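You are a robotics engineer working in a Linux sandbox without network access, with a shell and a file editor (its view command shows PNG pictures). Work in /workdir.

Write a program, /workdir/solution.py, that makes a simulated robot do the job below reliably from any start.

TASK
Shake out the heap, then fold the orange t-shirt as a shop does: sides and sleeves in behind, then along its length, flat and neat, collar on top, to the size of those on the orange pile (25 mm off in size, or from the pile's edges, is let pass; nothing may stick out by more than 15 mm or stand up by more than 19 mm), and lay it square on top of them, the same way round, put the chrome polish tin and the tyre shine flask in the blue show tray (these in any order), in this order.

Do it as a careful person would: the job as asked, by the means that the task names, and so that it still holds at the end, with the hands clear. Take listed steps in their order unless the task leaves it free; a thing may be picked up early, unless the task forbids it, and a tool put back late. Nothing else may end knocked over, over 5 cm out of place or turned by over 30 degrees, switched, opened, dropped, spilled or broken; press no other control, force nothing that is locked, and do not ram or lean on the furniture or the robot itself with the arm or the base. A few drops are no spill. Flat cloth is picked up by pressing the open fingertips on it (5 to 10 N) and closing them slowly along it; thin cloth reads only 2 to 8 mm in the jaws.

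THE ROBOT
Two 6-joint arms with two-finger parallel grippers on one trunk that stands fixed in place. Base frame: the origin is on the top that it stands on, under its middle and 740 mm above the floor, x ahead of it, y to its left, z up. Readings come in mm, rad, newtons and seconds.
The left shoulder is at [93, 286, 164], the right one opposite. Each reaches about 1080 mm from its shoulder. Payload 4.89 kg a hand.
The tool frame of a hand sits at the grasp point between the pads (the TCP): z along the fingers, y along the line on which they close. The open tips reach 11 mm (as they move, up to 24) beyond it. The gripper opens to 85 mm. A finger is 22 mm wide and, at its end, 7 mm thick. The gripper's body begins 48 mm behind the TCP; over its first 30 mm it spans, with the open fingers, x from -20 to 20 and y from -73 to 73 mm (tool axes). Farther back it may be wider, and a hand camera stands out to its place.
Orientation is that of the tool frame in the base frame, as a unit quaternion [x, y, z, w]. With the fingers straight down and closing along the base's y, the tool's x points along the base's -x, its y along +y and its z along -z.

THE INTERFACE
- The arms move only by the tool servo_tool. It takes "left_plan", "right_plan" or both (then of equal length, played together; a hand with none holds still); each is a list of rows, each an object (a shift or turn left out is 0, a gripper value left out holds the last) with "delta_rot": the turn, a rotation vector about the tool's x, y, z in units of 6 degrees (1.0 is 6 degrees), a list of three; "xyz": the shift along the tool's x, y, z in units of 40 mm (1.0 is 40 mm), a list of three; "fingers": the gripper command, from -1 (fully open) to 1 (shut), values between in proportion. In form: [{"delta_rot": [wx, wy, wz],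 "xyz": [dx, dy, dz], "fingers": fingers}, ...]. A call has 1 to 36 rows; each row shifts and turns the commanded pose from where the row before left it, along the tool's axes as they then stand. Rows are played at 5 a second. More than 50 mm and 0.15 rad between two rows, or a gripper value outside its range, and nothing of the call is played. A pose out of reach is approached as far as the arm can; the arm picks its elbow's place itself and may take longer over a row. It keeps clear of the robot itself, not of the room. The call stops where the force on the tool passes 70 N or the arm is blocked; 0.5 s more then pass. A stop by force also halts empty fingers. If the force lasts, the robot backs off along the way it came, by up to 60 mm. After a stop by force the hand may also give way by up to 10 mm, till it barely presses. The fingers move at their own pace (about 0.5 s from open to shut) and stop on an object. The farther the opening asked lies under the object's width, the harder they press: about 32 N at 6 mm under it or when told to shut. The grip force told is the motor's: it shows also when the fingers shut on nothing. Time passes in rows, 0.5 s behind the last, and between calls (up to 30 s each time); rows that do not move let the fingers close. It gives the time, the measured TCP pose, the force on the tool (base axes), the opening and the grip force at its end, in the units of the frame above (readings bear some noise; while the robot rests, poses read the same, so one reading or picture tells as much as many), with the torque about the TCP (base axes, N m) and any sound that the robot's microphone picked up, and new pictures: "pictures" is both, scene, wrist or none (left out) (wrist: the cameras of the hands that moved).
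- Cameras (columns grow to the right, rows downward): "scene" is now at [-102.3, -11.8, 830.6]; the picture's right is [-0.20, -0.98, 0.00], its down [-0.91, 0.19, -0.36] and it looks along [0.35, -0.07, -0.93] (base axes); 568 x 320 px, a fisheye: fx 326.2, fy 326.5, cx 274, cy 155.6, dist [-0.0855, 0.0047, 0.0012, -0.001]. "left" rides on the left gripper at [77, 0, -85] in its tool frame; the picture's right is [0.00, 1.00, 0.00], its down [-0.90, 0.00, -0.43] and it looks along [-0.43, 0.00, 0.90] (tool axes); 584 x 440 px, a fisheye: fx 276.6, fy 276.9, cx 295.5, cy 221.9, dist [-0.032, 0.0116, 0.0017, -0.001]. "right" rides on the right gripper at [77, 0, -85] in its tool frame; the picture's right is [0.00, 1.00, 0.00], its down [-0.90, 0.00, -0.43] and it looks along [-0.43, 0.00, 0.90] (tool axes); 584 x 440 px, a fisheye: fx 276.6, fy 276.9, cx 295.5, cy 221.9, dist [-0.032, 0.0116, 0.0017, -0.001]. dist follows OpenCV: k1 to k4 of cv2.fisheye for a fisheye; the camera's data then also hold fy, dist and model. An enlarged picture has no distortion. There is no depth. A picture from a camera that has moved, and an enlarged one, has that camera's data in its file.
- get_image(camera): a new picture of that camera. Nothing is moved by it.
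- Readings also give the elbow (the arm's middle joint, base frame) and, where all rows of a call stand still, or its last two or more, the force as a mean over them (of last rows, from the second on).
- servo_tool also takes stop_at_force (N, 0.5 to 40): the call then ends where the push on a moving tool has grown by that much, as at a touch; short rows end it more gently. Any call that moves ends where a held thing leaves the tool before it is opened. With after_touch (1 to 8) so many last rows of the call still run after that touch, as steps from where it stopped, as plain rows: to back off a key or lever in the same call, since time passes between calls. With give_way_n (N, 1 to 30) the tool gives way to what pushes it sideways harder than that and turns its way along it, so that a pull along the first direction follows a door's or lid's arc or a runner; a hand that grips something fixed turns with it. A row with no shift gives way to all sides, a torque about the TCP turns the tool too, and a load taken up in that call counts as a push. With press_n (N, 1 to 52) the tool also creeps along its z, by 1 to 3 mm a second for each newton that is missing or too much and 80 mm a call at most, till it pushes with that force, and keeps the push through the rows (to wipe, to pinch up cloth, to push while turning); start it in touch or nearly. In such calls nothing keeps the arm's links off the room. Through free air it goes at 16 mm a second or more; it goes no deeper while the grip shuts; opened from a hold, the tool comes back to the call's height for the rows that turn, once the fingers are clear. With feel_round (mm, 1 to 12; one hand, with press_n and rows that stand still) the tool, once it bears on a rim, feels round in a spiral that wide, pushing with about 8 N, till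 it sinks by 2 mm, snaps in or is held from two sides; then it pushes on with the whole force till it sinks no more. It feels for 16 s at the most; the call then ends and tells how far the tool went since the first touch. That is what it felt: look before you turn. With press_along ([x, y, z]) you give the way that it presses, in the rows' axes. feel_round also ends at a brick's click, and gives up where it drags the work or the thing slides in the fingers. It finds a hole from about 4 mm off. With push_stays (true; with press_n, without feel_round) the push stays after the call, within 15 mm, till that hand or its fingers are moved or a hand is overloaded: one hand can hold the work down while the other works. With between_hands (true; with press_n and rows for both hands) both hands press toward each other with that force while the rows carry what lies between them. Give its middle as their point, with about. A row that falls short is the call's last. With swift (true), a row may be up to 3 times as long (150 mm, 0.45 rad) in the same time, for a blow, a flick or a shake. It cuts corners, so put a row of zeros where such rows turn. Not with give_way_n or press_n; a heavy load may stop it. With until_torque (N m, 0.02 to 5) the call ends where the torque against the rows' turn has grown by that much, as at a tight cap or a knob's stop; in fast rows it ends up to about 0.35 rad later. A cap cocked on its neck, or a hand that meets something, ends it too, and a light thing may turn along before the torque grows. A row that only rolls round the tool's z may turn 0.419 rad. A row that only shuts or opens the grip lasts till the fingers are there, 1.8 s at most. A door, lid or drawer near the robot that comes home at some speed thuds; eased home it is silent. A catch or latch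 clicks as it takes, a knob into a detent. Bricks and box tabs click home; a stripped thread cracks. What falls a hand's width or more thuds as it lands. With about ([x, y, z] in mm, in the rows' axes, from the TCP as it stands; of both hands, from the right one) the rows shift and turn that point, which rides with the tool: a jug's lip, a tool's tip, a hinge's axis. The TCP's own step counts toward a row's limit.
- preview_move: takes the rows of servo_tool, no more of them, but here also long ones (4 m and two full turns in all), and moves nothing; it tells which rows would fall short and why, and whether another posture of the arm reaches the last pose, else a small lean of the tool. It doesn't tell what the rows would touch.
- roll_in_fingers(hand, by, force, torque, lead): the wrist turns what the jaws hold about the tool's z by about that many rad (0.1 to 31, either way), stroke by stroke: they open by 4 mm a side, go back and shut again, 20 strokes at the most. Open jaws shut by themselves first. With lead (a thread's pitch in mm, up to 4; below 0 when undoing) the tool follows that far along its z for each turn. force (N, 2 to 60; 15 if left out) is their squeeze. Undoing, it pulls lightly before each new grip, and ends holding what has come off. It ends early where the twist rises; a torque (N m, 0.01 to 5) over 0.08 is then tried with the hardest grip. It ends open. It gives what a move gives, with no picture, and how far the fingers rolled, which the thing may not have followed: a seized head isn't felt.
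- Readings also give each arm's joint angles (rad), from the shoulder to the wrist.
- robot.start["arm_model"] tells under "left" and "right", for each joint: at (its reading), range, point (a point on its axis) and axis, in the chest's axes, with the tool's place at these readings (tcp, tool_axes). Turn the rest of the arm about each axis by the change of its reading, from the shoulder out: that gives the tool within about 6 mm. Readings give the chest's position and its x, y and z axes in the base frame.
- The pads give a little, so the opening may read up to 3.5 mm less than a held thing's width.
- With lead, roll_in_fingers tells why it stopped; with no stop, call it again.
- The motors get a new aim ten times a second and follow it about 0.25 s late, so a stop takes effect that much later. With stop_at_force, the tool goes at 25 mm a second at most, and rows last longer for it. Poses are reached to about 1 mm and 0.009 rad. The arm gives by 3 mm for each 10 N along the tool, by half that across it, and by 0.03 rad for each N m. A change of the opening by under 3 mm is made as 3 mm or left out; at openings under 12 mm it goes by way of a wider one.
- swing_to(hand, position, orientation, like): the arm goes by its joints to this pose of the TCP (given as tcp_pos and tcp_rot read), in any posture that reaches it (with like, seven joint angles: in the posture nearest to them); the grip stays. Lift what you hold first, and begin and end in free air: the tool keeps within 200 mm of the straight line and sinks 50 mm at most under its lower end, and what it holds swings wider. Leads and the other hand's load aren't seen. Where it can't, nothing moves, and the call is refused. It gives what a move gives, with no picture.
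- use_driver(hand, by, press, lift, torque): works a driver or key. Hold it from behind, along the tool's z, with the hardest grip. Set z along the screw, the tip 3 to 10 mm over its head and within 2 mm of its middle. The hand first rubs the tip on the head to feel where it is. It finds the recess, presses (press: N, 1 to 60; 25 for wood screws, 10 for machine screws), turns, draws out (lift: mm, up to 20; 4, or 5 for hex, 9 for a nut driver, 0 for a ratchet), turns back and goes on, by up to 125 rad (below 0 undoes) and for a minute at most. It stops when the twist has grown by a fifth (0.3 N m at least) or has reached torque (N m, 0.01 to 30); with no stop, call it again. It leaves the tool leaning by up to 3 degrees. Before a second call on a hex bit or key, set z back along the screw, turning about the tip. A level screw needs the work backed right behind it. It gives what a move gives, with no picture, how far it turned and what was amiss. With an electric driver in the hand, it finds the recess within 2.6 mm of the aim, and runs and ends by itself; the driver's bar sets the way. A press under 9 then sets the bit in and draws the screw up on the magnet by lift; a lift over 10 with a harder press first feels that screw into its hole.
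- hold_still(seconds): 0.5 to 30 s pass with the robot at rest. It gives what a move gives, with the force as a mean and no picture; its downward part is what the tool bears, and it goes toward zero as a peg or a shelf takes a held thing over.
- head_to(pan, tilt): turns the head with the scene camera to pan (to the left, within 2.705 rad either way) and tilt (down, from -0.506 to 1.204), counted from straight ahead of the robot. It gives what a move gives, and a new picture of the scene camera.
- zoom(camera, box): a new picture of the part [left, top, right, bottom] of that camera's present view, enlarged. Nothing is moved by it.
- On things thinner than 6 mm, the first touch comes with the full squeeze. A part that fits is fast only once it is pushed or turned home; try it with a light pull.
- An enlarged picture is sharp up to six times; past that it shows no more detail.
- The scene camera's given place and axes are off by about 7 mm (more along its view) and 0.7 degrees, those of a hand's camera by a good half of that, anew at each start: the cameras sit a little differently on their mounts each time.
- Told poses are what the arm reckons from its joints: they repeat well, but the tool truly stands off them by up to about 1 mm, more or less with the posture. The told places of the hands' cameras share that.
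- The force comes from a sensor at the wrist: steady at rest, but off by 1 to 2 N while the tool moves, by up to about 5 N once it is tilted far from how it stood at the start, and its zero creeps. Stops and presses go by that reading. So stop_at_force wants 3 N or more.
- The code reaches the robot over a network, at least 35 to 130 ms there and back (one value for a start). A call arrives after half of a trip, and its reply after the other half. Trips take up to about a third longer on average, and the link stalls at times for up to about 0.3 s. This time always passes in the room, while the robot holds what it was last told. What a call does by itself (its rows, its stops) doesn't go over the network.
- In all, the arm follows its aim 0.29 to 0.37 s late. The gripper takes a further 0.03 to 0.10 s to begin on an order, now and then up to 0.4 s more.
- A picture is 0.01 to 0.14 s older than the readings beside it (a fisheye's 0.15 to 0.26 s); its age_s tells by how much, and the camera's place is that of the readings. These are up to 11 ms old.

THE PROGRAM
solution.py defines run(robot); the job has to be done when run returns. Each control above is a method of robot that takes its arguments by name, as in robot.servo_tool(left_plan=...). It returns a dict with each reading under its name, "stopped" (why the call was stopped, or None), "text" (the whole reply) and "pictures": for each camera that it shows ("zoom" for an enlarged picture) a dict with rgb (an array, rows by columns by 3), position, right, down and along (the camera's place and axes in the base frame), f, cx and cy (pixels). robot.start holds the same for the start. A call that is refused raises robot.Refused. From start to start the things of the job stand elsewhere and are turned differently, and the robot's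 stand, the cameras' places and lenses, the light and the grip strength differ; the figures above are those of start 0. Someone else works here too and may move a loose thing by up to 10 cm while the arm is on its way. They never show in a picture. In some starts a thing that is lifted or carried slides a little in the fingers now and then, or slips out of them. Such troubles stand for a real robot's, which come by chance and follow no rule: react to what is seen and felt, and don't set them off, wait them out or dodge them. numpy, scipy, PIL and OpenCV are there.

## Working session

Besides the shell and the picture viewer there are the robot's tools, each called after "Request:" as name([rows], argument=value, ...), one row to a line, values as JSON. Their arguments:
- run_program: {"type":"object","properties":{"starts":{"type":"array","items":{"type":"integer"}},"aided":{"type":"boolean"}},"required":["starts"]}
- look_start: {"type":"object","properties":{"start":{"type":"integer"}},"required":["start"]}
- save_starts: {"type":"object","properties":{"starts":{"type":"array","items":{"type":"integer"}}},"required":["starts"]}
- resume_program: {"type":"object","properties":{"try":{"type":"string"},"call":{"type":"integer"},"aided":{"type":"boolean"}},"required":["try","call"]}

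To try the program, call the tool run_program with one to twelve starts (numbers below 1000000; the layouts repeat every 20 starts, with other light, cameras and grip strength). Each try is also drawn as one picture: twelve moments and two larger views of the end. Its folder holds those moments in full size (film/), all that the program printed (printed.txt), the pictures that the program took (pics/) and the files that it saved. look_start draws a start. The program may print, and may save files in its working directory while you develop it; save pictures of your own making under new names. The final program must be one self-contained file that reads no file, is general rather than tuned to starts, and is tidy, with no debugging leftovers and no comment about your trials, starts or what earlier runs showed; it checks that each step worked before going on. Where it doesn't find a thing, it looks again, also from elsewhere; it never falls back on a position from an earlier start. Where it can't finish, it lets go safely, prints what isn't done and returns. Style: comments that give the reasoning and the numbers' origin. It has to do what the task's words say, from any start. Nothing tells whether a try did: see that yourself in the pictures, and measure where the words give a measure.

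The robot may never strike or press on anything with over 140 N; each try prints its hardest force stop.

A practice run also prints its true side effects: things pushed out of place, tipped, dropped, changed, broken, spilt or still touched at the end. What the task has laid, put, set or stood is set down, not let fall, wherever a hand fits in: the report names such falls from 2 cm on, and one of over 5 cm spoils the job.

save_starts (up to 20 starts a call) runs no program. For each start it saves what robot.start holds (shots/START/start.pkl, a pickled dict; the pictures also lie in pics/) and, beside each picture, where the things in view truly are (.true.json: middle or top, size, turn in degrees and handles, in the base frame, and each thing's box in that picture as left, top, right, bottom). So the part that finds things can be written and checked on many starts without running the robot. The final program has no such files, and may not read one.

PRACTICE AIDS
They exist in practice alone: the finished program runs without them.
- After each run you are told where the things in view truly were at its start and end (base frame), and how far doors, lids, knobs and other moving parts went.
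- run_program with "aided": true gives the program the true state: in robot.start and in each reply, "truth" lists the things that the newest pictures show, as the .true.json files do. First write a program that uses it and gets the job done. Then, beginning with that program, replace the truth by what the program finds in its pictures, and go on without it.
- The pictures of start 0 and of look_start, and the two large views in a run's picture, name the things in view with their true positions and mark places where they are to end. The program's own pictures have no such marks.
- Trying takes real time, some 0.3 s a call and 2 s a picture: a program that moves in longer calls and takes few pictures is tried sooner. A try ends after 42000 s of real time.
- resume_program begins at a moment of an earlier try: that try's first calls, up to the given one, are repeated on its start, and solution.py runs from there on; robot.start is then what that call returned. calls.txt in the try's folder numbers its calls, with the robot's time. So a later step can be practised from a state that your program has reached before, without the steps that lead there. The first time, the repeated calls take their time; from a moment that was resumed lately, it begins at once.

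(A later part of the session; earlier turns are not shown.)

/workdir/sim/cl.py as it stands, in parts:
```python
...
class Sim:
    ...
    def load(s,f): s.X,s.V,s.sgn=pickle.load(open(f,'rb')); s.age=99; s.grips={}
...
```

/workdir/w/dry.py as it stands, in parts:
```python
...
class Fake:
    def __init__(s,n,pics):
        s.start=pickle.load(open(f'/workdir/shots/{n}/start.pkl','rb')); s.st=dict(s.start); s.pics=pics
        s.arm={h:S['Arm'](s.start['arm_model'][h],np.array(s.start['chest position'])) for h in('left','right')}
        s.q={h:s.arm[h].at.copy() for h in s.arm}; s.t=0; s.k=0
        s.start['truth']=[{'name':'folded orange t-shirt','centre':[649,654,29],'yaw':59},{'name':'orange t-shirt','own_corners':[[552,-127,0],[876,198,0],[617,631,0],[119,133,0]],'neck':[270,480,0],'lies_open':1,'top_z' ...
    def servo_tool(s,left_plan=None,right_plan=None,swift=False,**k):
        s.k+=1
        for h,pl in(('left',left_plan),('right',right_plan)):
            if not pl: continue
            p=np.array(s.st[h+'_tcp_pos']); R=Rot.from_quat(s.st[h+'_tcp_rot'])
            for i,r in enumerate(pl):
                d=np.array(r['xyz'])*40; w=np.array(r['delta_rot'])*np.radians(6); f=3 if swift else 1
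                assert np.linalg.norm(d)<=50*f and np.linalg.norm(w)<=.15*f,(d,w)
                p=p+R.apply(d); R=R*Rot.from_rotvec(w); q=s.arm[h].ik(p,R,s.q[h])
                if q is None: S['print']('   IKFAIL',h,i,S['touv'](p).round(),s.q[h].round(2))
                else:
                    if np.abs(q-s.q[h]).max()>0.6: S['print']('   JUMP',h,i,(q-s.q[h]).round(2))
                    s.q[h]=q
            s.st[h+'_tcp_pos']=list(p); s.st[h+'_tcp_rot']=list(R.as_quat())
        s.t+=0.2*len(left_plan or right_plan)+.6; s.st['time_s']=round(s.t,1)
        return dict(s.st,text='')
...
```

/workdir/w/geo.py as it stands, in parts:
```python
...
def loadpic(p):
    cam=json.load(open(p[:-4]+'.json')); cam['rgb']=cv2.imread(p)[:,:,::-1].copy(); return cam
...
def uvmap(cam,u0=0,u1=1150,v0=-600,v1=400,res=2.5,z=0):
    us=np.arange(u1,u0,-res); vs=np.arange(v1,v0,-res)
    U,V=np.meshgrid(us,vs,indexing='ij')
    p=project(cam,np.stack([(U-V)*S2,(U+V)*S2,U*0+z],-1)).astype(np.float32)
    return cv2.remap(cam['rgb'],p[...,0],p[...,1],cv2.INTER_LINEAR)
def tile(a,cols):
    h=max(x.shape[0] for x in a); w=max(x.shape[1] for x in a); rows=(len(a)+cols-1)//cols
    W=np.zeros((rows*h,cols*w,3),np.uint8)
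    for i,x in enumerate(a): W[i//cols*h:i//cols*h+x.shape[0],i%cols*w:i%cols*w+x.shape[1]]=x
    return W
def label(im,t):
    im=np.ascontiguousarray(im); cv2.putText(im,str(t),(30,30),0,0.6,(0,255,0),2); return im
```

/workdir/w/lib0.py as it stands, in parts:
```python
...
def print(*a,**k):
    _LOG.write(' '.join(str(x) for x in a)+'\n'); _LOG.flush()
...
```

View /workdir/w/t.png

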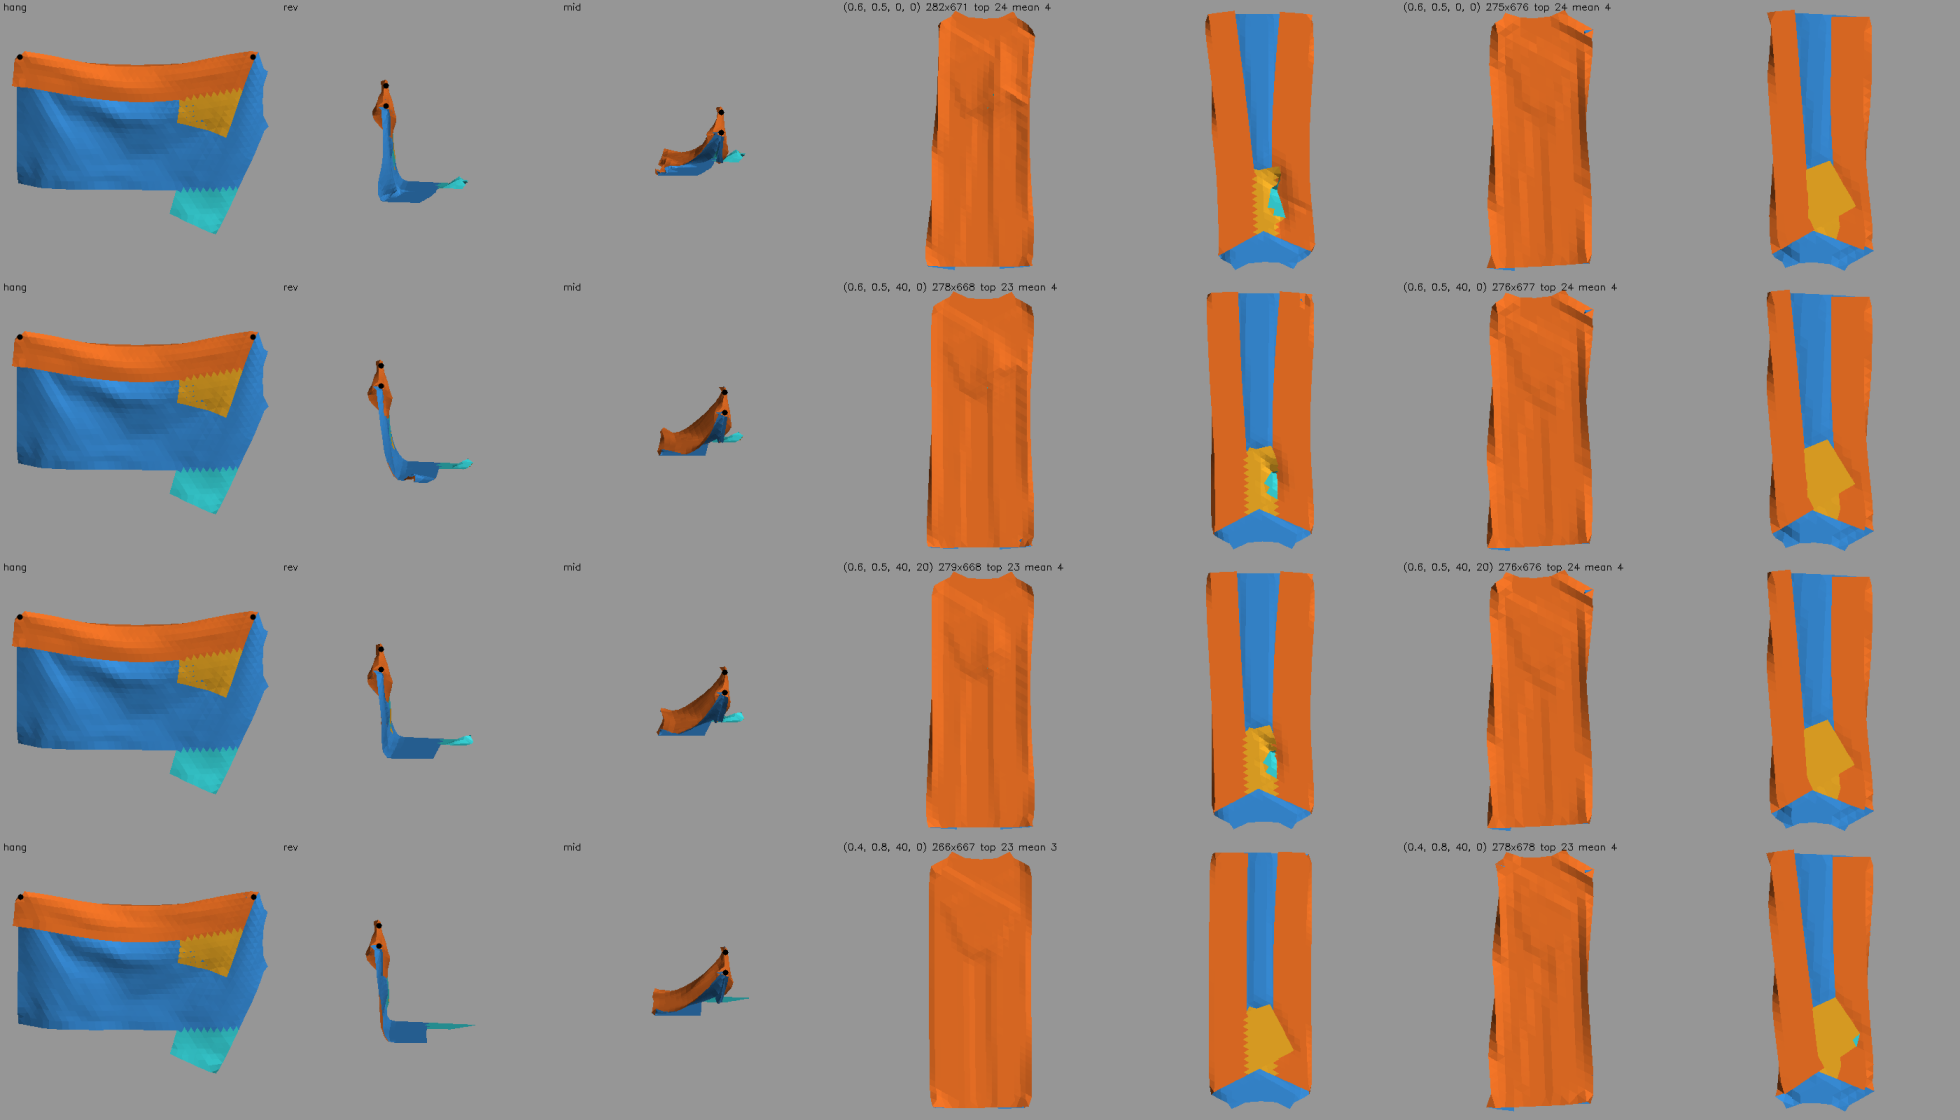

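```bash
cd /workdir && python3 - <<'E'
import json,glob,numpy as np,pickle
S2=np.sqrt(.5)
def touv(p): return np.array([(p[0]+p[1])*S2,(p[1]-p[0])*S2])
for n in range(20):
    T={}
    for f in glob.glob(f'shots/{n}/**/*.true.json',recursive=True):
        j=json.load(open(f)); j=j if isinstance(j,list) else j.get('things',j)
        for t in j: T.setdefault(t['name'],[]); T[t['name']].append(t) if t not in T[t['name']] else 0
    for d in sorted(glob.glob(f'runs/*_start{n}/log.pkl')):
        for _,_,_,o in pickle.load(open(d,'rb'))[:8]:
            for t in o.get('truth') or []:
                if t['name'] not in T: T[t['name']]=[t]
    if n==1:
        for k,v in T.items(): print(k,{a:b for a,b in v[0].items() if a not in('box',)})
    s='%2d'%n
    for k,v in sorted(T.items()):
        t=v[0]
        if 'centre' not in t or 'size' not in t or 'yaw' not in t: continue
        if not any(x in k for x in('folded','tray','board','bin','crate','tub')): continue
        a=np.radians(t['yaw']); d=np.array([np.cos(a),np.sin(a)]); e=np.array([-d[1],d[0]]); c=np.array(t['centre'][:2])
        P=np.array([touv(c+i*d*t['size'][0]/2+j*e*t['size'][1]/2) for i in(1,-1) for j in(1,-1)])
        s+=' | %s u%d..%d v%d..%d y%d'%(k[:6],P[:,0].min(),P[:,0].max(),P[:,1].min(),P[:,1].max(),t['yaw']-45)
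    if 'orange t-shirt' in T: s+=' heap %s'%touv(T['orange t-shirt'][0]['centre']).round()
    print(s)
E
```

```text
 0 | blue s u120..258 v-175..0 y-3 | folded u706..992 v-164..207 y0 | polish u-3..180 v-426..-231 y-218 heap [ 552. -182.]
orange t-shirt {'name': 'orange t-shirt', 'centre': [590.0, 262.0, 44.0], 'corners': [[576.0, 376.0, 3.0], [441.0, 206.0, 7.0], [616.0, 134.0, 10.0], [688.0, 270.0, 61.0]], 'top_z': 144.0, 'own_corners': [[518.0, 323.0, 4.0], [611.0, 268.0, 2.0], [444.0, 230.0, 12.0], [583.0, 353.0, 1.0]], 'lies_open': 0.12, 'neck': [645.0, 162.0, 5.0]}
chrome polish tin {'name': 'chrome polish tin', 'centre': [396.0, -99.0, 28.0], 'size': [52.0, 52.0, 36.0], 'yaw': -179.0, 'tilt': 0, 'foot_top_z': [10.0, 46.0]}
meet tray {'name': 'meet tray', 'top': [226.0, 59.0, 4.0], 'size': [124.0, 164.0], 'yaw': 45.0}
tyre shine flask {'name': 'tyre shine flask', 'centre': [397.0, -189.0, 62.0], 'size': [44.0, 30.0, 103.0], 'yaw': -179.0, 'tilt': 0, 'foot_top_z': [10.0, 113.0]}
polish board {'name': 'polish board', 'centre': [396.0, -144.0, 5.0], 'size': [100.0, 170.0, 10.0], 'yaw': -179.0, 'tilt': 0, 'foot_top_z': [0.0, 10.0]}
folded orange t-shirt {'name': 'folded orange t-shirt', 'centre': [649.0, 654.0, 29.0], 'size': [286.0, 372.0, 20.0], 'yaw': 59.0, 'tilt': 0, 'foot_top_z': [20.0, 39.0]}
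blue show tray {'name': 'blue show tray', 'centre': [226.0, 59.0, 15.0], 'size': [130.0, 170.0, 30.0], 'yaw': 45.0, 'tilt': 0, 'foot_top_z': [0.0, 30.0]}
 1 | blue s u136..266 v-203..-33 y0 | folded u737..1105 v-211..218 y14 | polish u83..273 v-477..-285 y-224 heap [ 602. -232.]
 2 | blue s u82..281 v-236..-23 y-31 | folded u729..1075 v-223..192 y-10 | polish u138..253 v-461..-283 y-185 heap [ 602. -232.]
 3 | blue s u117..247 v-148..21 y0 | folded u794..1087 v-118..258 y-1 | polish u142..335 v-370..-183 y131 heap [ 602. -132.]
 4 | polish u46..234 v-477..-284 y-42 heap [ 602. -232.]
 5 | blue s u91..258 v-258..-62 y14 | folded u756..1049 v-213..163 y-1 | polish u73..270 v-491..-316 y58 | white  u818..1108 v-467..-247 y0 heap [ 602. -232.]
 6 | blue s u109..302 v-215..-5 y-27 | folded u808..1094 v-190..181 y0 | polish u96..208 v-470..-293 y-4 | white  u805..1102 v-476..-246 y2 heap [ 557. -249.]
 7 | folded u791..1102 v-218..172 y4 | polish u124..319 v-470..-316 y-111 heap [ 602. -232.]
 8 | folded u740..1045 v-192..193 y3 | polish u113..279 v-463..-266 y-207 heap [ 602. -232.]
 9 | blue s u156..294 v-199..-22 y-3 | folded u794..1123 v-197..206 y7 | polish u81..276 v-440..-284 y-68 | white  u797..1091 v-481..-256 y-1 heap [ 557. -249.]
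10 | folded u681..1005 v-203..196 y-6 | polish u48..238 v-472..-334 y104 heap [ 502. -232.]
11 | folded u767..1066 v-217..164 y-2 | polish u163..333 v-429..-329 y90 heap [ 602. -232.]
12 | folded u711..1052 v-215..196 y-9 | polish u68..238 v-411..-311 y-90 heap [ 602. -232.]
13 | blue s u117..305 v-240..-32 y-24 | folded u752..1081 v-204..199 y-7 | polish u121..238 v-435..-256 y-174 heap [ 602. -232.]
14 | polish u77..262 v-476..-348 y100 heap [ 602. -232.]
15 | blue s u147..319 v-214..-14 y-16 | polish u81..224 v-473..-282 y-16 heap [ 557. -249.]
16 | folded u710..1021 v-204..186 y4 | polish u22..198 v-398..-286 y-94 heap [ 508. -249.]
17 | folded u653..976 v-223..176 y-6 | polish u68..240 v-432..-329 y91 heap [ 502. -232.]
18 | blue s u90..283 v-236..-25 y27 | folded u724..1106 v-223..216 y-17 | polish u159..337 v-374..-260 y85 heap [ 557. -249.]
19 | folded u731..1060 v-215..188 y-7 | polish u118..230 v-443..-267 y4 heap [ 602. -232.]
```

```bash
cd /workdir
python3 - <<'E'
import sys,glob,cv2,numpy as np,pickle,json
sys.path.insert(0,'w')
from geo import *
a=[]
for s in (1,2,5,6,9,13):
    z=sorted(glob.glob(f'runs/007_start{s}/pics/*_zoom.png'))
    im=cv2.imread(z[0]); print(im.shape); a.append(cv2.resize(im,(480,480),interpolation=cv2.INTER_AREA))
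print(json.load(open(z[0][:-4]+'.json')))
print(sorted(glob.glob('runs/004_start3/pics/*.png')))
L=pickle.load(open('runs/007_start6/log.pkl','rb'))
for t in L[4][3]['truth']: print({k:v for k,v in t.items() if k!='box'})
print(L[42][3]['text']); print({k:v for k,v in L[42][3].items() if k not in('text','truth')})
cv2.imwrite('w/t.png',tile(a,3))
E
grep -h -i -A3 "preview" runs/006_start1/log.txt | cut -c1-400 | head -30
```

```text
(584, 584, 3)
(584, 584, 3)
(584, 584, 3)
(584, 584, 3)
(584, 584, 3)
(584, 584, 3)
{'position': [391.4, 208.0, 712.9], 'right': [-0.7084, 0.7057, -0.0059], 'down': [0.634, 0.64, 0.4341], 'along': [0.3102, 0.3037, -0.9009], 'f': 344.3, 'cx': 290.5, 'cy': 451.3, 'age_s': 0.2}
['runs/004_start3/pics/000_left.png', 'runs/004_start3/pics/000_right.png', 'runs/004_start3/pics/000_scene.png', 'runs/004_start3/pics/001_left.png', 'runs/004_start3/pics/001_right.png', 'runs/004_start3/pics/002_left.png', 'runs/004_start3/pics/003_zoom.png', 'runs/004_start3/pics/006_scene.png', 'runs/004_start3/pics/007_zoom.png']
{'name': 'orange t-shirt', 'centre': [570.0, 218.0, 44.0], 'corners': [[544.0, 346.0, 10.0], [472.0, 210.0, 61.0], [583.0, 104.0, 3.0], [719.0, 275.0, 7.0]], 'top_z': 144.0, 'own_corners': [[642.0, 158.0, 4.0], [549.0, 213.0, 2.0], [715.0, 250.0, 12.0], [576.0, 128.0, 1.0]], 'lies_open': 0.12, 'neck': [515.0, 318.0, 5.0]}
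{'name': 'chrome polish tin', 'centre': [407.0, -196.0, 28.0], 'size': [52.0, 52.0, 36.0], 'yaw': 41.0, 'tilt': 0, 'foot_top_z': [10.0, 46.0]}
{'name': 'meet tray', 'top': [224.0, 68.0, 4.0], 'size': [124.0, 164.0], 'yaw': 18.0}
{'name': 'tyre shine flask', 'centre': [348.0, -128.0, 62.0], 'size': [44.0, 30.0, 103.0], 'yaw': 41.0, 'tilt': 0, 'foot_top_z': [10.0, 113.0]}
{'name': 'polish board', 'centre': [378.0, -162.0, 5.0], 'size': [100.0, 170.0, 10.0], 'yaw': 41.0, 'tilt': 0, 'foot_top_z': [0.0, 10.0]}
time_s: 93.4
left_tcp_pos: [163.3, 354.5, 49.1]
left_tcp_rot: [0.361, 0.876, 0.051, -0.316]
left_contact_force: [0.7, -0.3, -1.0]
left_moment: [0.05, -0.02, -0.01]
left_grip_width: 3.2
left_gripper_force: 44.2
left_joint angles: [0.038, -0.319, 0.0, 2.653, 1.747, 1.874, -0.653]
left_elbow: [-73.9, 417.9, 567.9]
left hand out of reach, approached as far as the arm can: row 8 (row 8: the arm would meet the robot's body; short by 15.0 mm and 0.07 rad)
right_tcp_pos: [592.3, -86.4, 43.7]
right_tcp_rot: [0.924, -0.383, 0.0, 0.0]
right_contact_force: [-0.2, 0.4, 0.3]
right_moment: [0.02, 0.0, 0.04]
right_grip_width: 4.4
right_gripper_force: 7.6
right_joint angles: [0.346, 0.517, 0.0, 1.737, 2.255, 1.571, -2.012]
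right_elbow: [254.9, -342.2, 533.0]
left joints allow a turn about the tool's z of: [2.269, -0.524]
right joints allow a turn about the tool's z of: [5.061, -1.047]
chest position: [0.0, -0.0, 163.9]
chest axes: [[1.0, -0.0001, 0.0], [0.0001, 1.0, 0.0], [0.0, 0.0, 1.0]]
head pan, tilt: [0.45, 0.621]
{'stopped': None, 'time_s': 93.4, 'left_tcp_pos': [163.3, 354.5, 49.1], 'left_tcp_rot': [0.361, 0.876, 0.051, -0.316], 'left_contact_force': [0.7, -0.3, -1.0], 'left_moment': [0.05, -0.02, -0.01], 'left_grip_width': 3.2, 'left_gripper_force': 44.2, 'left_joint angles': [0.038, -0.319, 0.0, 2.653, 1.747, 1.874, -0.653], 'left_elbow': [-73.9, 417.9, 567.9], 'left hand out of reach, approached as far as the arm can': "row 8 (row 8: the arm would meet the robot's body; short by 15.0 mm and 0.07 rad)", 'right_tcp_pos': [592.3, -86.4, 43.7], 'right_tcp_rot': [0.924, -0.383, 0.0, 0.0], 'right_contact_force': [-0.2, 0.4, 0.3], 'right_moment': [0.02, 0.0, 0.04], 'right_grip_width': 4.4, 'right_gripper_force': 7.6, 'right_joint angles': [0.346, 0.517, 0.0, 1.737, 2.255, 1.571, -2.012], 'right_elbow': [254.9, -342.2, 533.0], "left joints allow a turn about the tool's z of": [2.269, -0.524], "right joints allow a turn about the tool's z of": [5.061, -1.047], 'chest position': [0.0, -0.0, 163.9], 'chest axes': [[1.0, -0.0001, 0.0], [0.0001, 1.0, 0.0], [0.0, 0.0, 1.0]], 'head pan, tilt': [0.45, 0.621]}
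```

View /workdir/w/t.png

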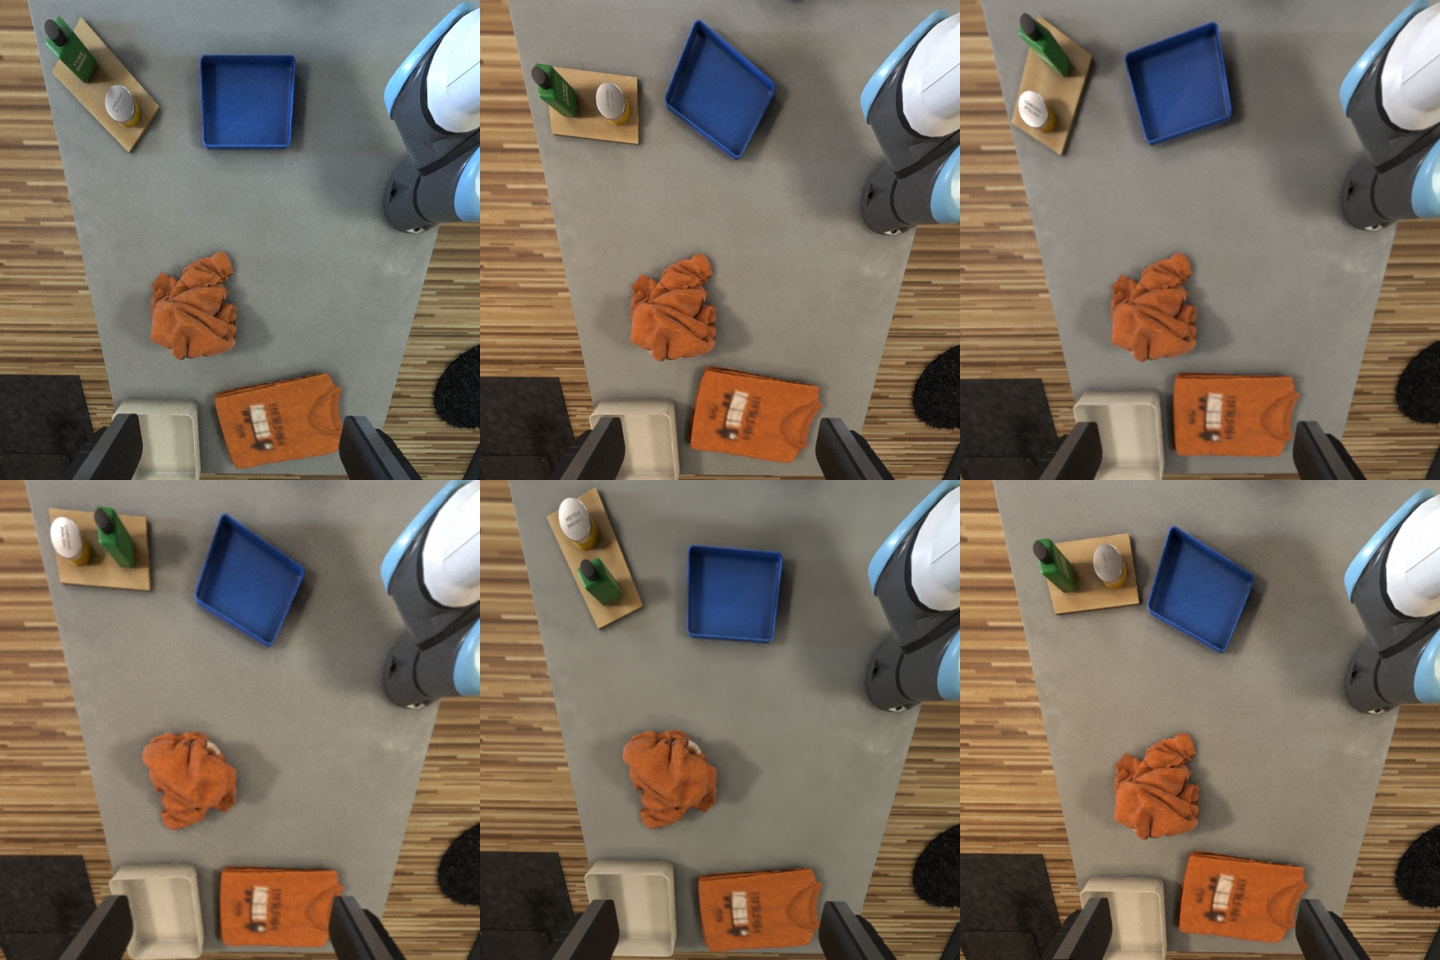

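```bash
cd /workdir && python3 - <<'E'
import sys,glob,cv2,numpy as np,pickle
sys.path.insert(0,'w')
from geo import *
a=[]
for s in (6,9,13,2):
    for f in sorted(glob.glob(f'runs/007_start{s}/v_*.png'))[:4]:
        im=cv2.imread(f)[130:500,20:480]; cv2.putText(im,f'{s} '+f.split('/')[-1][2:-4],(4,14),0,0.45,(0,255,0),1); a.append(im)
cv2.imwrite('w/t.png',tile(a,4))
m=pickle.load(open('shots/1/start.pkl','rb'))['arm_model']
print(m['left']['range'],m['right']['range'])
S2=.5**.5
for s in (1,6,9):
  L=pickle.load(open(f'runs/007_start{s}/log.pkl','rb'))
  for n,name,note,o in L[:26]:
    for t in o.get('truth') or []:
        if t['name']=='orange t-shirt' and name=='servo_tool':
            f=lambda p:[int((p[0]+p[1])*S2),int((p[1]-p[0])*S2),int(p[2])]
            print(s,n,note,'L',f(o['left_tcp_pos']),o['left_grip_width'],[f(c) for c in t['own_corners']],f(t['neck']))
        if s==9 and n==5 and 'white' in t['name']: print(t)
E
grep -h -i "preview\|short" runs/006_start1/log.txt runs/006_start1/printed.txt 2>/dev/null | cut -c1-300 | head -20; grep -n preview w/e3.py
```

```text
[[-2.96706, 2.96706], [-1.65806, 1.95477], [0.0, 0.0], [0.03491, 2.86234], [-1.15192, 4.76475], [-2.96706, 2.96706], [-3.05433, 3.05433]] [[-2.96706, 2.96706], [-1.65806, 1.95477], [0.0, 0.0], [0.03491, 2.86234], [-1.15192, 4.76475], [-2.96706, 2.96706], [-3.05433, 3.05433]]
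1 2  L [850, 0, 450] 85.3 [[594, -137, 4], [621, -242, 2], [476, -151, 12], [661, -162, 1]] [570, -341, 5]
1 3 look heap L [499, -129, 628] 85.3 [[594, -137, 4], [621, -242, 2], [476, -151, 12], [661, -162, 1]] [570, -341, 5]
1 7 pinch over L [478, -172, 102] 70.5 [[594, -137, 4], [621, -242, 2], [476, -151, 12], [661, -162, 1]] [570, -341, 5]
1 8 pinch down L [478, -173, 31] 70.5 [[594, -137, 4], [621, -242, 2], [476, -151, 12], [661, -162, 1]] [570, -341, 5]
1 9 pinch shut L [478, -173, 25] 7.5 [[594, -137, 4], [621, -242, 2], [469, -166, 9], [661, -162, 1]] [570, -341, 5]
1 10 lift L [540, -236, 878] 7.5 [[589, -318, 145], [559, -232, 361], [548, -244, 865], [562, -217, 246]] [631, -290, 593]
1 11 shake L [540, -236, 877] 7.5 [[603, -325, 144], [528, -239, 359], [548, -244, 865], [528, -226, 242]] [628, -267, 587]
1 12 line L [643, 305, 34] 7.3 [[558, -455, 15], [552, -140, 11], [646, 313, 18], [533, -231, 1]] [567, 63, 2]
1 13 release L [643, 305, 110] 60.3 [[558, -455, 15], [552, -140, 11], [659, 311, 15], [533, -231, 1]] [567, 63, 2]
1 14 look line L [503, -128, 631] 85.3 [[558, -455, 15], [552, -140, 11], [659, 311, 15], [533, -231, 1]] [567, 63, 2]
1 18 pinch over L [662, 298, 99] 60.3 [[558, -455, 15], [552, -140, 11], [659, 311, 15], [533, -231, 1]] [567, 63, 2]
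1 19 pinch down L [663, 299, 28] 60.3 [[558, -455, 15], [552, -140, 11], [659, 312, 11], [533, -231, 1]] [567, 63, 2]
1 20 pinch shut L [663, 299, 25] 4.7 [[558, -451, 16], [552, -140, 11], [667, 311, 15], [533, -231, 1]] [567, 63, 2]
1 21 diag up L [847, 194, 536] 4.7 [[108, -77, 528], [438, 28, 209], [858, 197, 527], [395, 35, 75]] [709, 152, 243]
1 22 diag lay L [727, -188, 44] 4.7 [[408, -446, 25], [473, -109, 2], [737, -184, 34], [392, 34, 1]] [712, 13, 31]
1 23 release L [728, -187, 119] 60.3 [[415, -454, 13], [473, -109, 2], [693, -239, 28], [392, 34, 1]] [737, 27, 24]
1 24 look diag L [501, -130, 630] 85.3 [[415, -454, 13], [473, -109, 2], [693, -239, 28], [392, 34, 1]] [736, 28, 24]
6 2  L [849, 0, 450] 85.2 [[565, -342, 4], [538, -237, 2], [682, -328, 12], [497, -316, 1]] [589, -139, 5]
6 3 look heap L [501, -128, 629] 85.2 [[565, -342, 4], [538, -237, 2], [682, -328, 12], [497, -316, 1]] [589, -139, 5]
6 7 pinch over L [675, -307, 103] 70.4 [[565, -342, 4], [538, -237, 2], [682, -328, 12], [497, -316, 1]] [589, -139, 5]
6 8 pinch down L [675, -308, 31] 70.4 [[565, -342, 4], [538, -237, 2], [683, -328, 12], [497, -316, 1]] [589, -139, 5]
6 9 pinch shut L [675, -308, 26] 6.4 [[565, -342, 4], [538, -237, 2], [689, -320, 13], [497, -316, 1]] [589, -138, 5]
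6 10 lift L [543, -239, 878] 6.0 [[636, -302, 116], [548, -237, 327], [541, -260, 885], [521, -222, 219]] [535, -154, 570]
6 11 shake L [543, -239, 878] 6.0 [[620, -183, 114], [543, -280, 330], [541, -260, 885], [523, -286, 219]] [497, -189, 562]
6 12 line L [644, 306, 36] 6.0 [[593, -387, 2], [523, -73, 2], [641, 289, 23], [478, -248, 1]] [538, 98, 2]
6 13 release L [646, 307, 110] 60.4 [[593, -387, 2], [522, -74, 2], [614, 376, -23], [478, -248, 1]] [538, 98, 2]
6 14 look line L [502, -131, 629] 85.2 [[593, -387, 2], [522, -74, 2], [614, 376, -23], [478, -248, 1]] [538, 98, 2]
6 18 pinch over L [633, 302, 97] 60.4 [[593, -387, 2], [522, -74, 2], [614, 376, -23], [478, -248, 1]] [538, 98, 2]
6 19 pinch down L [634, 303, 28] 60.4 [[593, -387, 2], [522, -74, 2], [615, 375, -28], [478, -248, 1]] [538, 98, 2]
6 20 pinch shut L [635, 303, 26] 7.2 [[576, -389, 9], [522, -74, 2], [632, 374, -18], [478, -248, 1]] [537, 98, 2]
6 21 diag up L [806, 181, 539] 6.8 [[96, -84, 522], [442, 74, 233], [862, 229, 495], [404, 43, 121]] [709, 173, 295]
6 22 diag lay L [728, -190, 44] 6.8 [[398, -451, 17], [499, -77, 2], [803, -145, 23], [408, 40, 1]] [774, -16, 17]
6 23 release L [728, -189, 120] 60.4 [[400, -459, 5], [499, -77, 2], [805, -195, 7], [407, 39, 1]] [772, -4, 4]
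6 24 look diag L [499, -130, 629] 85.2 [[400, -459, 5], [499, -77, 2], [805, -195, 7], [407, 39, 1]] [772, -4, 4]
9 2  L [850, 0, 449] 85.2 [[565, -342, 4], [538, -237, 2], [682, -328, 12], [497, -316, 1]] [589, -139, 5]
9 3 look heap L [499, -131, 629] 85.2 [[565, -342, 4], [538, -237, 2], [682, -328, 12], [497, -316, 1]] [589, -139, 5]
9 7 pinch over L [676, -307, 102] 70.5 [[565, -342, 4], [538, -237, 2], [682, -328, 12], [497, -316, 1]] [589, -139, 5]
9 8 pinch down L [677, -307, 32] 70.5 [[565, -342, 4], [538, -237, 2], [683, -328, 12], [497, -316, 1]] [589, -139, 5]
9 9 pinch shut L [677, -308, 27] 6.9 [[565, -342, 4], [538, -237, 2], [688, -314, 10], [497, -316, 1]] [589, -138, 5]
9 10 lift L [542, -236, 877] 6.3 [[661, -222, 118], [540, -294, 331], [544, -257, 877], [526, -318, 221]] [481, -211, 558]
9 11 shake L [543, -237, 877] 6.3 [[590, -193, 113], [541, -277, 330], [545, -258, 877], [550, -282, 216]] [479, -213, 559]
9 12 line L [639, 304, 35] 6.9 [[537, -353, 2], [504, -144, 30], [637, 292, 19], [482, -275, 32]] [552, 63, 2]
9 13 release L [641, 304, 109] 60.0 [[537, -353, 2], [504, -144, 30], [619, 316, 41], [482, -275, 31]] [552, 62, 2]
9 14 look line L [502, -127, 632] 84.9 [[537, -353, 2], [504, -144, 30], [619, 316, 41], [482, -275, 31]] [552, 62, 2]
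9 18 pinch over L [634, 301, 97] 60.0 [[537, -353, 2], [504, -144, 30], [619, 316, 41], [482, -275, 31]] [552, 62, 2]
9 19 pinch down L [635, 302, 28] 60.0 [[537, -353, 2], [504, -144, 30], [615, 321, 40], [482, -275, 31]] [552, 62, 2]
9 20 pinch shut L [635, 303, 28] 7.2 [[527, -350, 1], [504, -144, 30], [627, 319, 32], [488, -279, 32]] [552, 63, 2]
9 21 diag up L [807, 177, 537] 6.9 [[111, -77, 513], [413, 61, 238], [815, 194, 540], [245, -6, 364]] [589, 111, 356]
9 22 diag lay L [733, -189, 44] 6.9 [[412, -444, 9], [463, -91, 2], [742, -172, 47], [379, -27, 1]] [743, -7, 5]
9 23 release L [733, -189, 118] 60.3 [[410, -446, 2], [463, -91, 2], [759, -147, 55], [379, -27, 1]] [741, -4, 2]
9 24 look diag L [500, -129, 630] 85.2 [[410, -446, 2], [463, -91, 2], [759, -147, 55], [379, -27, 1]] [741, -4, 2]
      ! left hand out of reach, approached as far as the arm can: row 9 (row 9: joint 6 at its end (1 is at the shoulder); short by 1.0 mm and 0.192 rad)
tilt 0 z 25 u 280 left hand would fall short: row 1, 2, 3, 4, 5, 6, 7, 8, 9, 10, 11, 12, 13, 14, 15, 16, 17, 18, 19, 20, 21, 22, 23, 24, 25, 26, 27, 28, 29, 30, 31, 32, 33, 34, 35, 36 (row 1: joint 6 at its end (1 is at the shoulder); short by 343.0 mm and 0.75 rad; no clear posture reaches the last
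tilt 0 z 25 u 340 left hand would fall short: row 1, 2, 3, 4, 5, 6, 7, 8, 9, 10, 11, 12, 13, 14, 15, 16, 17, 18, 19, 20, 21, 22, 23, 24, 25, 26, 27, 28, 29, 30, 31, 32, 33, 34, 35, 36 (row 1: joint 6 at its end (1 is at the shoulder); short by 309.0 mm and 0.75 rad; no clear posture reaches the last
tilt 0 z 25 u 400 left hand would fall short: row 1, 2, 3, 4, 5, 6, 7, 8, 9, 10, 11, 12, 13, 14, 15, 16, 17, 18, 19, 20, 21, 22, 23, 24, 25, 26, 27, 28, 29, 30, 31, 32, 33, 34, 35, 36 (row 1: joint 6 at its end (1 is at the shoulder); short by 292.0 mm and 0.768 rad; no clear posture reaches the las
tilt 0 z 25 u 460 left hand would fall short: row 1, 2, 3, 4, 5, 6, 7, 8, 9, 10, 11, 12, 13, 14, 15, 16, 17, 18, 19, 20, 21, 22, 23, 24, 25, 26, 27, 28, 29, 30, 31, 32, 33, 34, 35, 36 (row 1: joint 6 at its end (1 is at the shoulder); short by 278.0 mm and 0.768 rad; no clear posture reaches the las
tilt 0 z 25 u 520 left hand would fall short: row 1, 2, 3, 4, 5, 6, 7, 8, 9, 10, 11, 12, 13, 14, 15, 16, 17, 18, 19, 20, 21, 22, 23, 24, 25, 26, 27, 28, 29, 30, 31, 32, 33, 34, 35, 36 (row 1: joint 6 at its end (1 is at the shoulder); short by 278.0 mm and 0.768 rad; no clear posture reaches the las
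tilt 0 z 25 u 580 left hand would fall short: row 1, 2, 3, 4, 5, 6, 7, 8, 9, 10, 11, 12, 13, 14, 15, 16, 17, 18, 19, 20, 21, 22, 23, 24, 25, 26, 27, 28, 29, 30, 31, 32, 33, 34, 35, 36 (row 1: joint 6 at its end (1 is at the shoulder); short by 289.0 mm and 0.768 rad; no clear posture reaches the las
tilt 0 z 250 u 280 left hand would fall short: row 1, 2, 3, 4, 5, 6, 7, 8, 9, 10, 11, 12, 13, 14, 15, 16, 17, 18, 19, 20, 21, 22, 23, 24, 25, 26, 27, 28, 29, 30, 31, 32, 33, 34, 35, 36 (row 1: joint 6 at its end (1 is at the shoulder); short by 219.0 mm and 0.75 rad; no clear posture reaches the las
tilt 0 z 250 u 340 left hand would fall short: row 1, 2, 3, 4, 5, 6, 7, 8, 9, 10, 11, 12, 13, 14, 15, 16, 17, 18, 19, 20, 21, 22, 23, 24, 25, 26, 27, 28, 29, 30, 31, 32, 33, 34, 35, 36 (row 1: joint 6 at its end (1 is at the shoulder); short by 170.0 mm and 0.768 rad; no clear posture reaches the la
tilt 0 z 250 u 400 left hand would fall short: row 1, 2, 3, 4, 5, 6, 7, 8, 9, 10, 11, 12, 13, 14, 15, 16, 17, 18, 19, 20, 21, 22, 23, 24, 25, 26, 27, 28, 29, 30, 31, 32, 33, 34, 35, 36 (row 1: joint 6 at its end (1 is at the shoulder); short by 120.0 mm and 0.768 rad; no clear posture reaches the la
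tilt 0 z 250 u 460 left hand would fall short: row 1, 2, 3, 4, 5, 6, 7, 8, 9, 10, 11, 12, 13, 14, 15, 16, 17, 18, 19, 20, 21, 22, 23, 24, 25, 26, 27, 28, 29, 30, 31, 32, 33, 34, 35, 36 (row 1: joint 6 at its end (1 is at the shoulder); short by 80.0 mm and 0.768 rad; no clear posture reaches the las
tilt 0 z 250 u 520 left hand would fall short: row 1, 2, 3, 4, 5, 6, 7, 8, 9, 10, 11, 12, 13, 14, 15, 16, 17, 18, 19, 20, 21, 22, 23, 24, 25, 26, 27, 28, 29, 30, 31, 32, 33, 34, 35, 36 (row 1: joint 6 at its end (1 is at the shoulder); short by 74.0 mm and 0.768 rad; another posture of the arm reach
tilt 0 z 250 u 580 left hand would fall short: row 1, 2, 3, 4, 5, 6, 7, 8, 9, 10, 11, 12, 13, 14, 15, 16, 17, 18, 19, 20, 21, 22, 23, 24, 25, 26, 27, 28, 29, 30, 31, 32, 33, 34, 35, 36 (row 1: joint 6 at its end (1 is at the shoulder); short by 108.0 mm and 0.768 rad; another posture of the arm reac
tilt 15 z 25 u 280 left hand would fall short: row 1, 2, 3, 4, 5, 6, 7, 8, 9, 10, 11, 12, 13, 14, 15, 16, 17, 18, 19, 20, 21, 22, 23, 24, 25, 26, 27, 28, 29, 30, 31, 32, 33, 34, 35, 36 (row 1: joint 6 at its end (1 is at the shoulder); short by 343.0 mm and 0.785 rad; no clear posture reaches the la
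tilt 15 z 25 u 340 left hand would fall short: row 1, 2, 3, 4, 5, 6, 7, 8, 9, 10, 11, 12, 13, 14, 15, 16, 17, 18, 19, 20, 21, 22, 23, 24, 25, 26, 27, 28, 29, 30, 31, 32, 33, 34, 35, 36 (row 1: joint 6 at its end (1 is at the shoulder); short by 310.0 mm and 0.785 rad; no clear posture reaches the la
tilt 15 z 25 u 400 left hand would fall short: row 1, 2, 3, 4, 5, 6, 7, 8, 9, 10, 11, 12, 13, 14, 15, 16, 17, 18, 19, 20, 21, 22, 23, 24, 25, 26, 27, 28, 29, 30, 31, 32, 33, 34, 35, 36 (row 1: joint 6 at its end (1 is at the shoulder); short by 290.0 mm and 0.785 rad; no clear posture reaches the la
tilt 15 z 25 u 460 left hand would fall short: row 1, 2, 3, 4, 5, 6, 7, 8, 9, 10, 11, 12, 13, 14, 15, 16, 17, 18, 19, 20, 21, 22, 23, 24, 25, 26, 27, 28, 29, 30, 31, 32, 33, 34, 35, 36 (row 1: joint 6 at its end (1 is at the shoulder); short by 278.0 mm and 0.785 rad; no clear posture reaches the la
tilt 15 z 25 u 520 left hand would fall short: row 1, 2, 3, 4, 5, 6, 7, 8, 9, 10, 11, 12, 13, 14, 15, 16, 17, 18, 19, 20, 21, 22, 23, 24, 25, 26, 27, 28, 29, 30, 31, 32, 33, 34, 35, 36 (row 1: joint 6 at its end (1 is at the shoulder); short by 278.0 mm and 0.785 rad; another posture of the arm reac
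tilt 15 z 25 u 580 left hand would fall short: row 1, 2, 3, 4, 5, 6, 7, 8, 9, 10, 11, 12, 13, 14, 15, 16, 17, 18, 19, 20, 21, 22, 23, 24, 25, 26, 27, 28, 29, 30, 31, 32, 33, 34, 35, 36 (row 1: joint 6 at its end (1 is at the shoulder); short by 289.0 mm and 0.785 rad; no clear posture reaches the la
tilt 15 z 250 u 280 left hand would fall short: row 1, 2, 3, 4, 5, 6, 7, 8, 9, 10, 11, 12, 13, 14, 15, 16, 17, 18, 19, 20, 21, 22, 23, 24, 25, 26, 27, 28, 29, 30, 31, 32, 33, 34, 35, 36 (row 1: joint 6 at its end (1 is at the shoulder); short by 219.0 mm and 0.768 rad; no clear posture reaches the l
20:                    o=robot.preview_move(left_plan=rows_for(b,'left',path))
30:                    o=robot.preview_move(right_plan=rows_for(b,'right',path))
```

View /workdir/w/t.png

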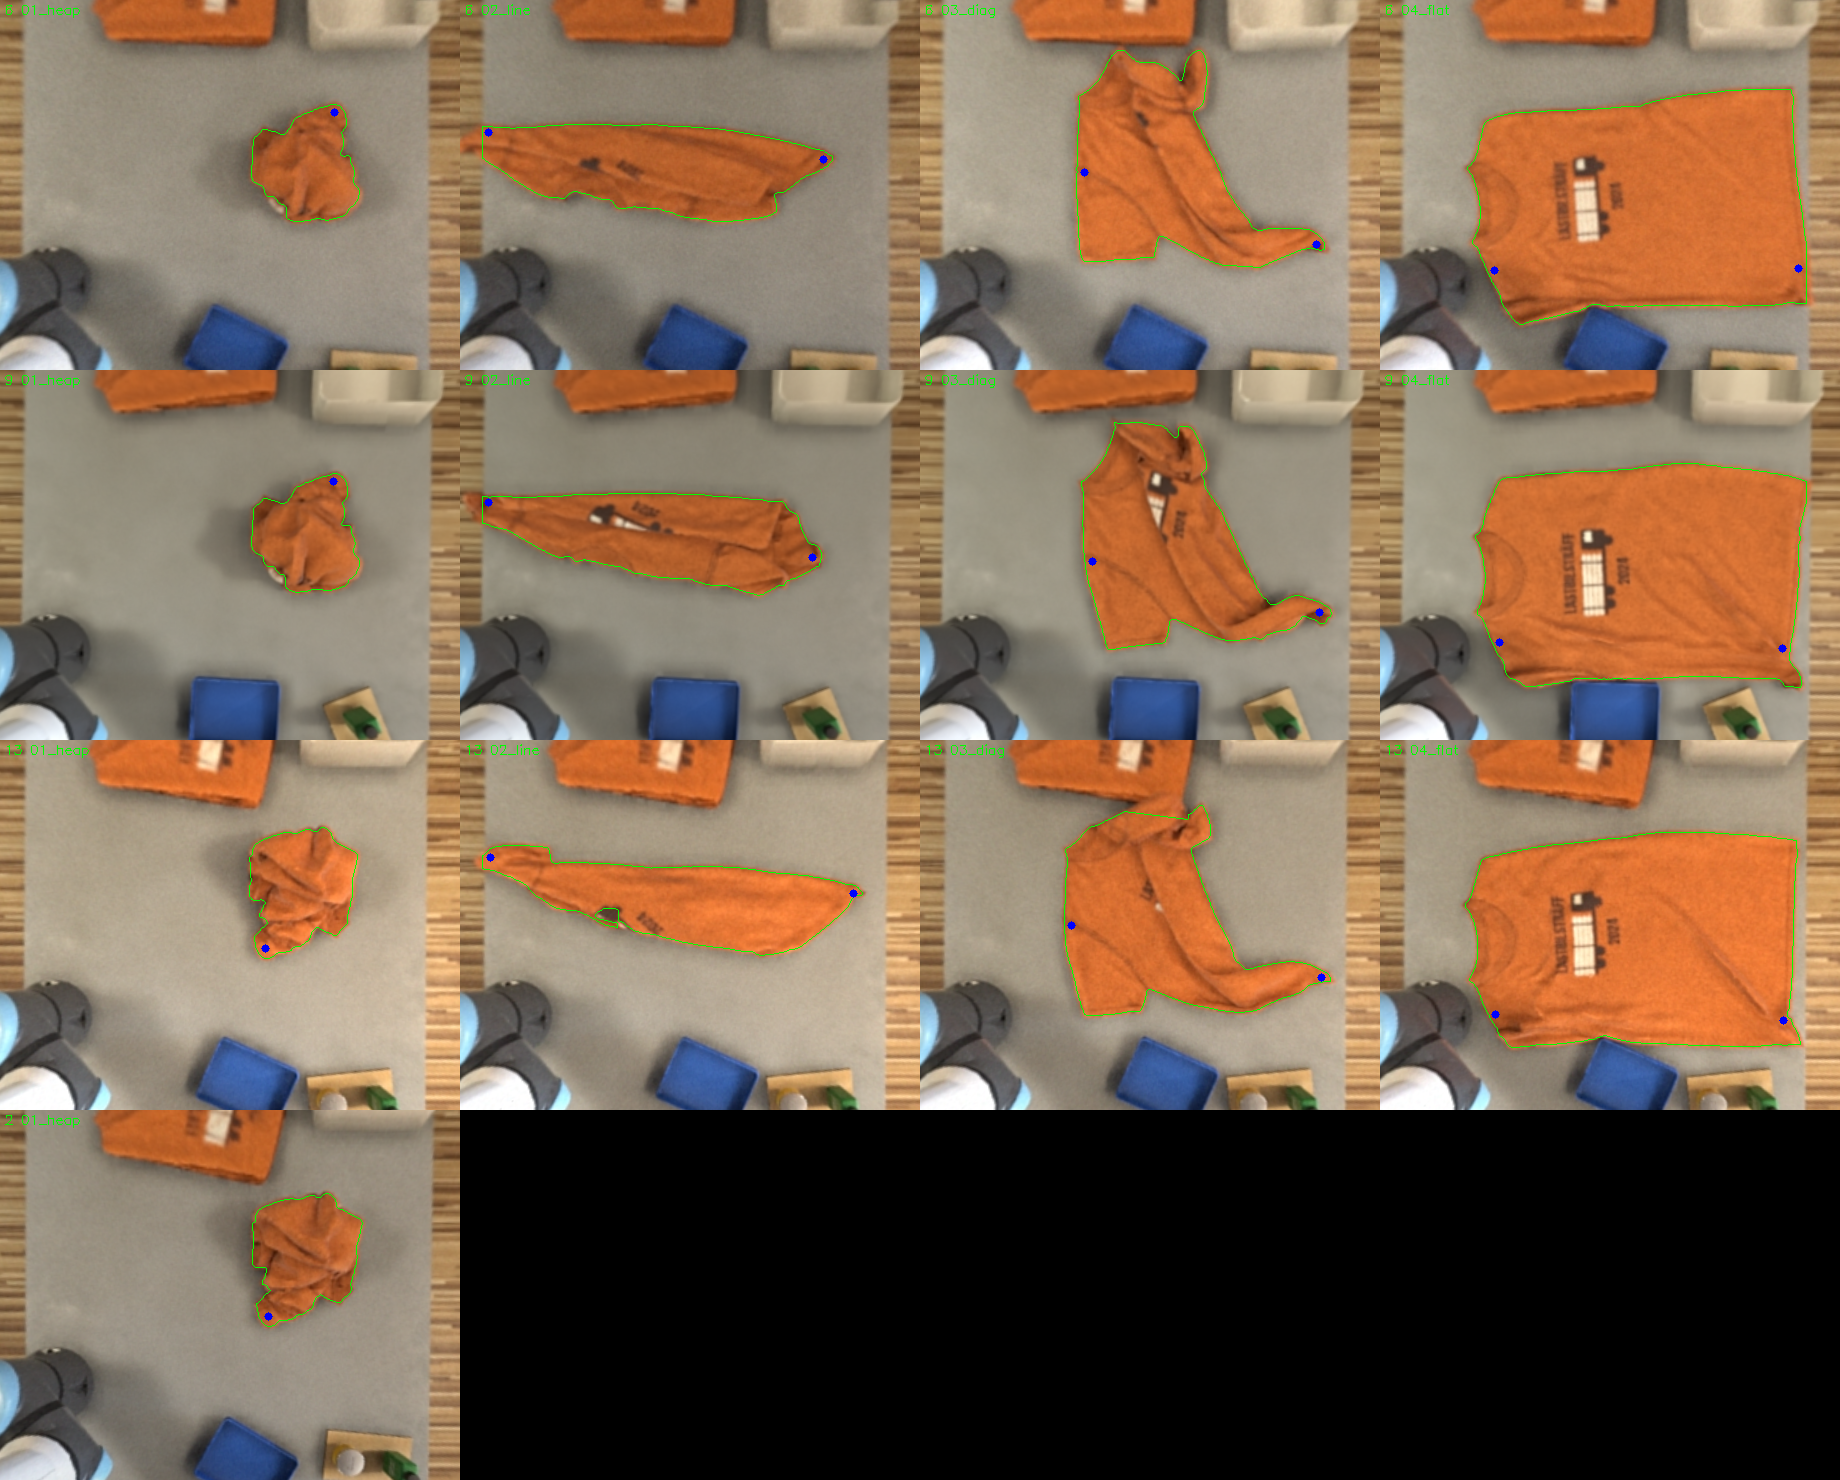

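```bash
cd /workdir && python3 - <<'E'
import sys,glob,cv2,numpy as np,pickle
sys.path.insert(0,'w')
from geo import *
a=[]
for s in (0,1,2,3,5,6,9,10,13,16,17,18):
    cam=loadpic(f'runs/004_start{s}/pics/001_right.png')
    a.append(label(uvmap(cam,0,400,-540,-10,1.25,30)[:,:,::-1],s))
cv2.imwrite('w/t.png',tile(a,4))
L=pickle.load(open('runs/007_start9/log.pkl','rb'))
seen=set()
for n,name,note,o in L:
    for t in o.get('truth') or []:
        if t['name'] not in seen: seen.add(t['name']); print(t['name'],t.get('size'),t.get('foot_top_z'),t.get('centre'))
print(cam['position'],cam['along'])
E
cat runs/007_start9/printed.txt | tail -30 | cut -c1-300
```

```text
orange t-shirt None None [570.0, 218.0, 44.0]
chrome polish tin [52.0, 52.0, 36.0] [10.0, 46.0] [365.0, -172.0, 28.0]
meet tray [124.0, 164.0] None None
tyre shine flask [44.0, 30.0, 103.0] [10.0, 113.0] [400.0, -89.0, 62.0]
polish board [100.0, 170.0, 10.0] [0.0, 10.0] [383.0, -130.0, 5.0]
folded orange t-shirt [286.0, 372.0, 20.0] [20.0, 39.0] [675.0, 681.0, 29.0]
white washing tub [290.0, 220.0, 80.0] [0.0, 80.0] [929.0, 407.0, 40.0]
blue show tray [130.0, 170.0, 30.0] [0.0, 30.0] [238.0, 81.0, 15.0]
carton leaflet [420.0, 193.0, 265.0] [-340.0, -75.0] [485.0, 731.0, -207.0]
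hub jig [130.0, 130.0, 132.0] [-340.0, -208.0] [134.0, 389.0, -274.0]
[251.8, -129.7, 584.3] [0.4349, 0.0008, -0.9005]
```

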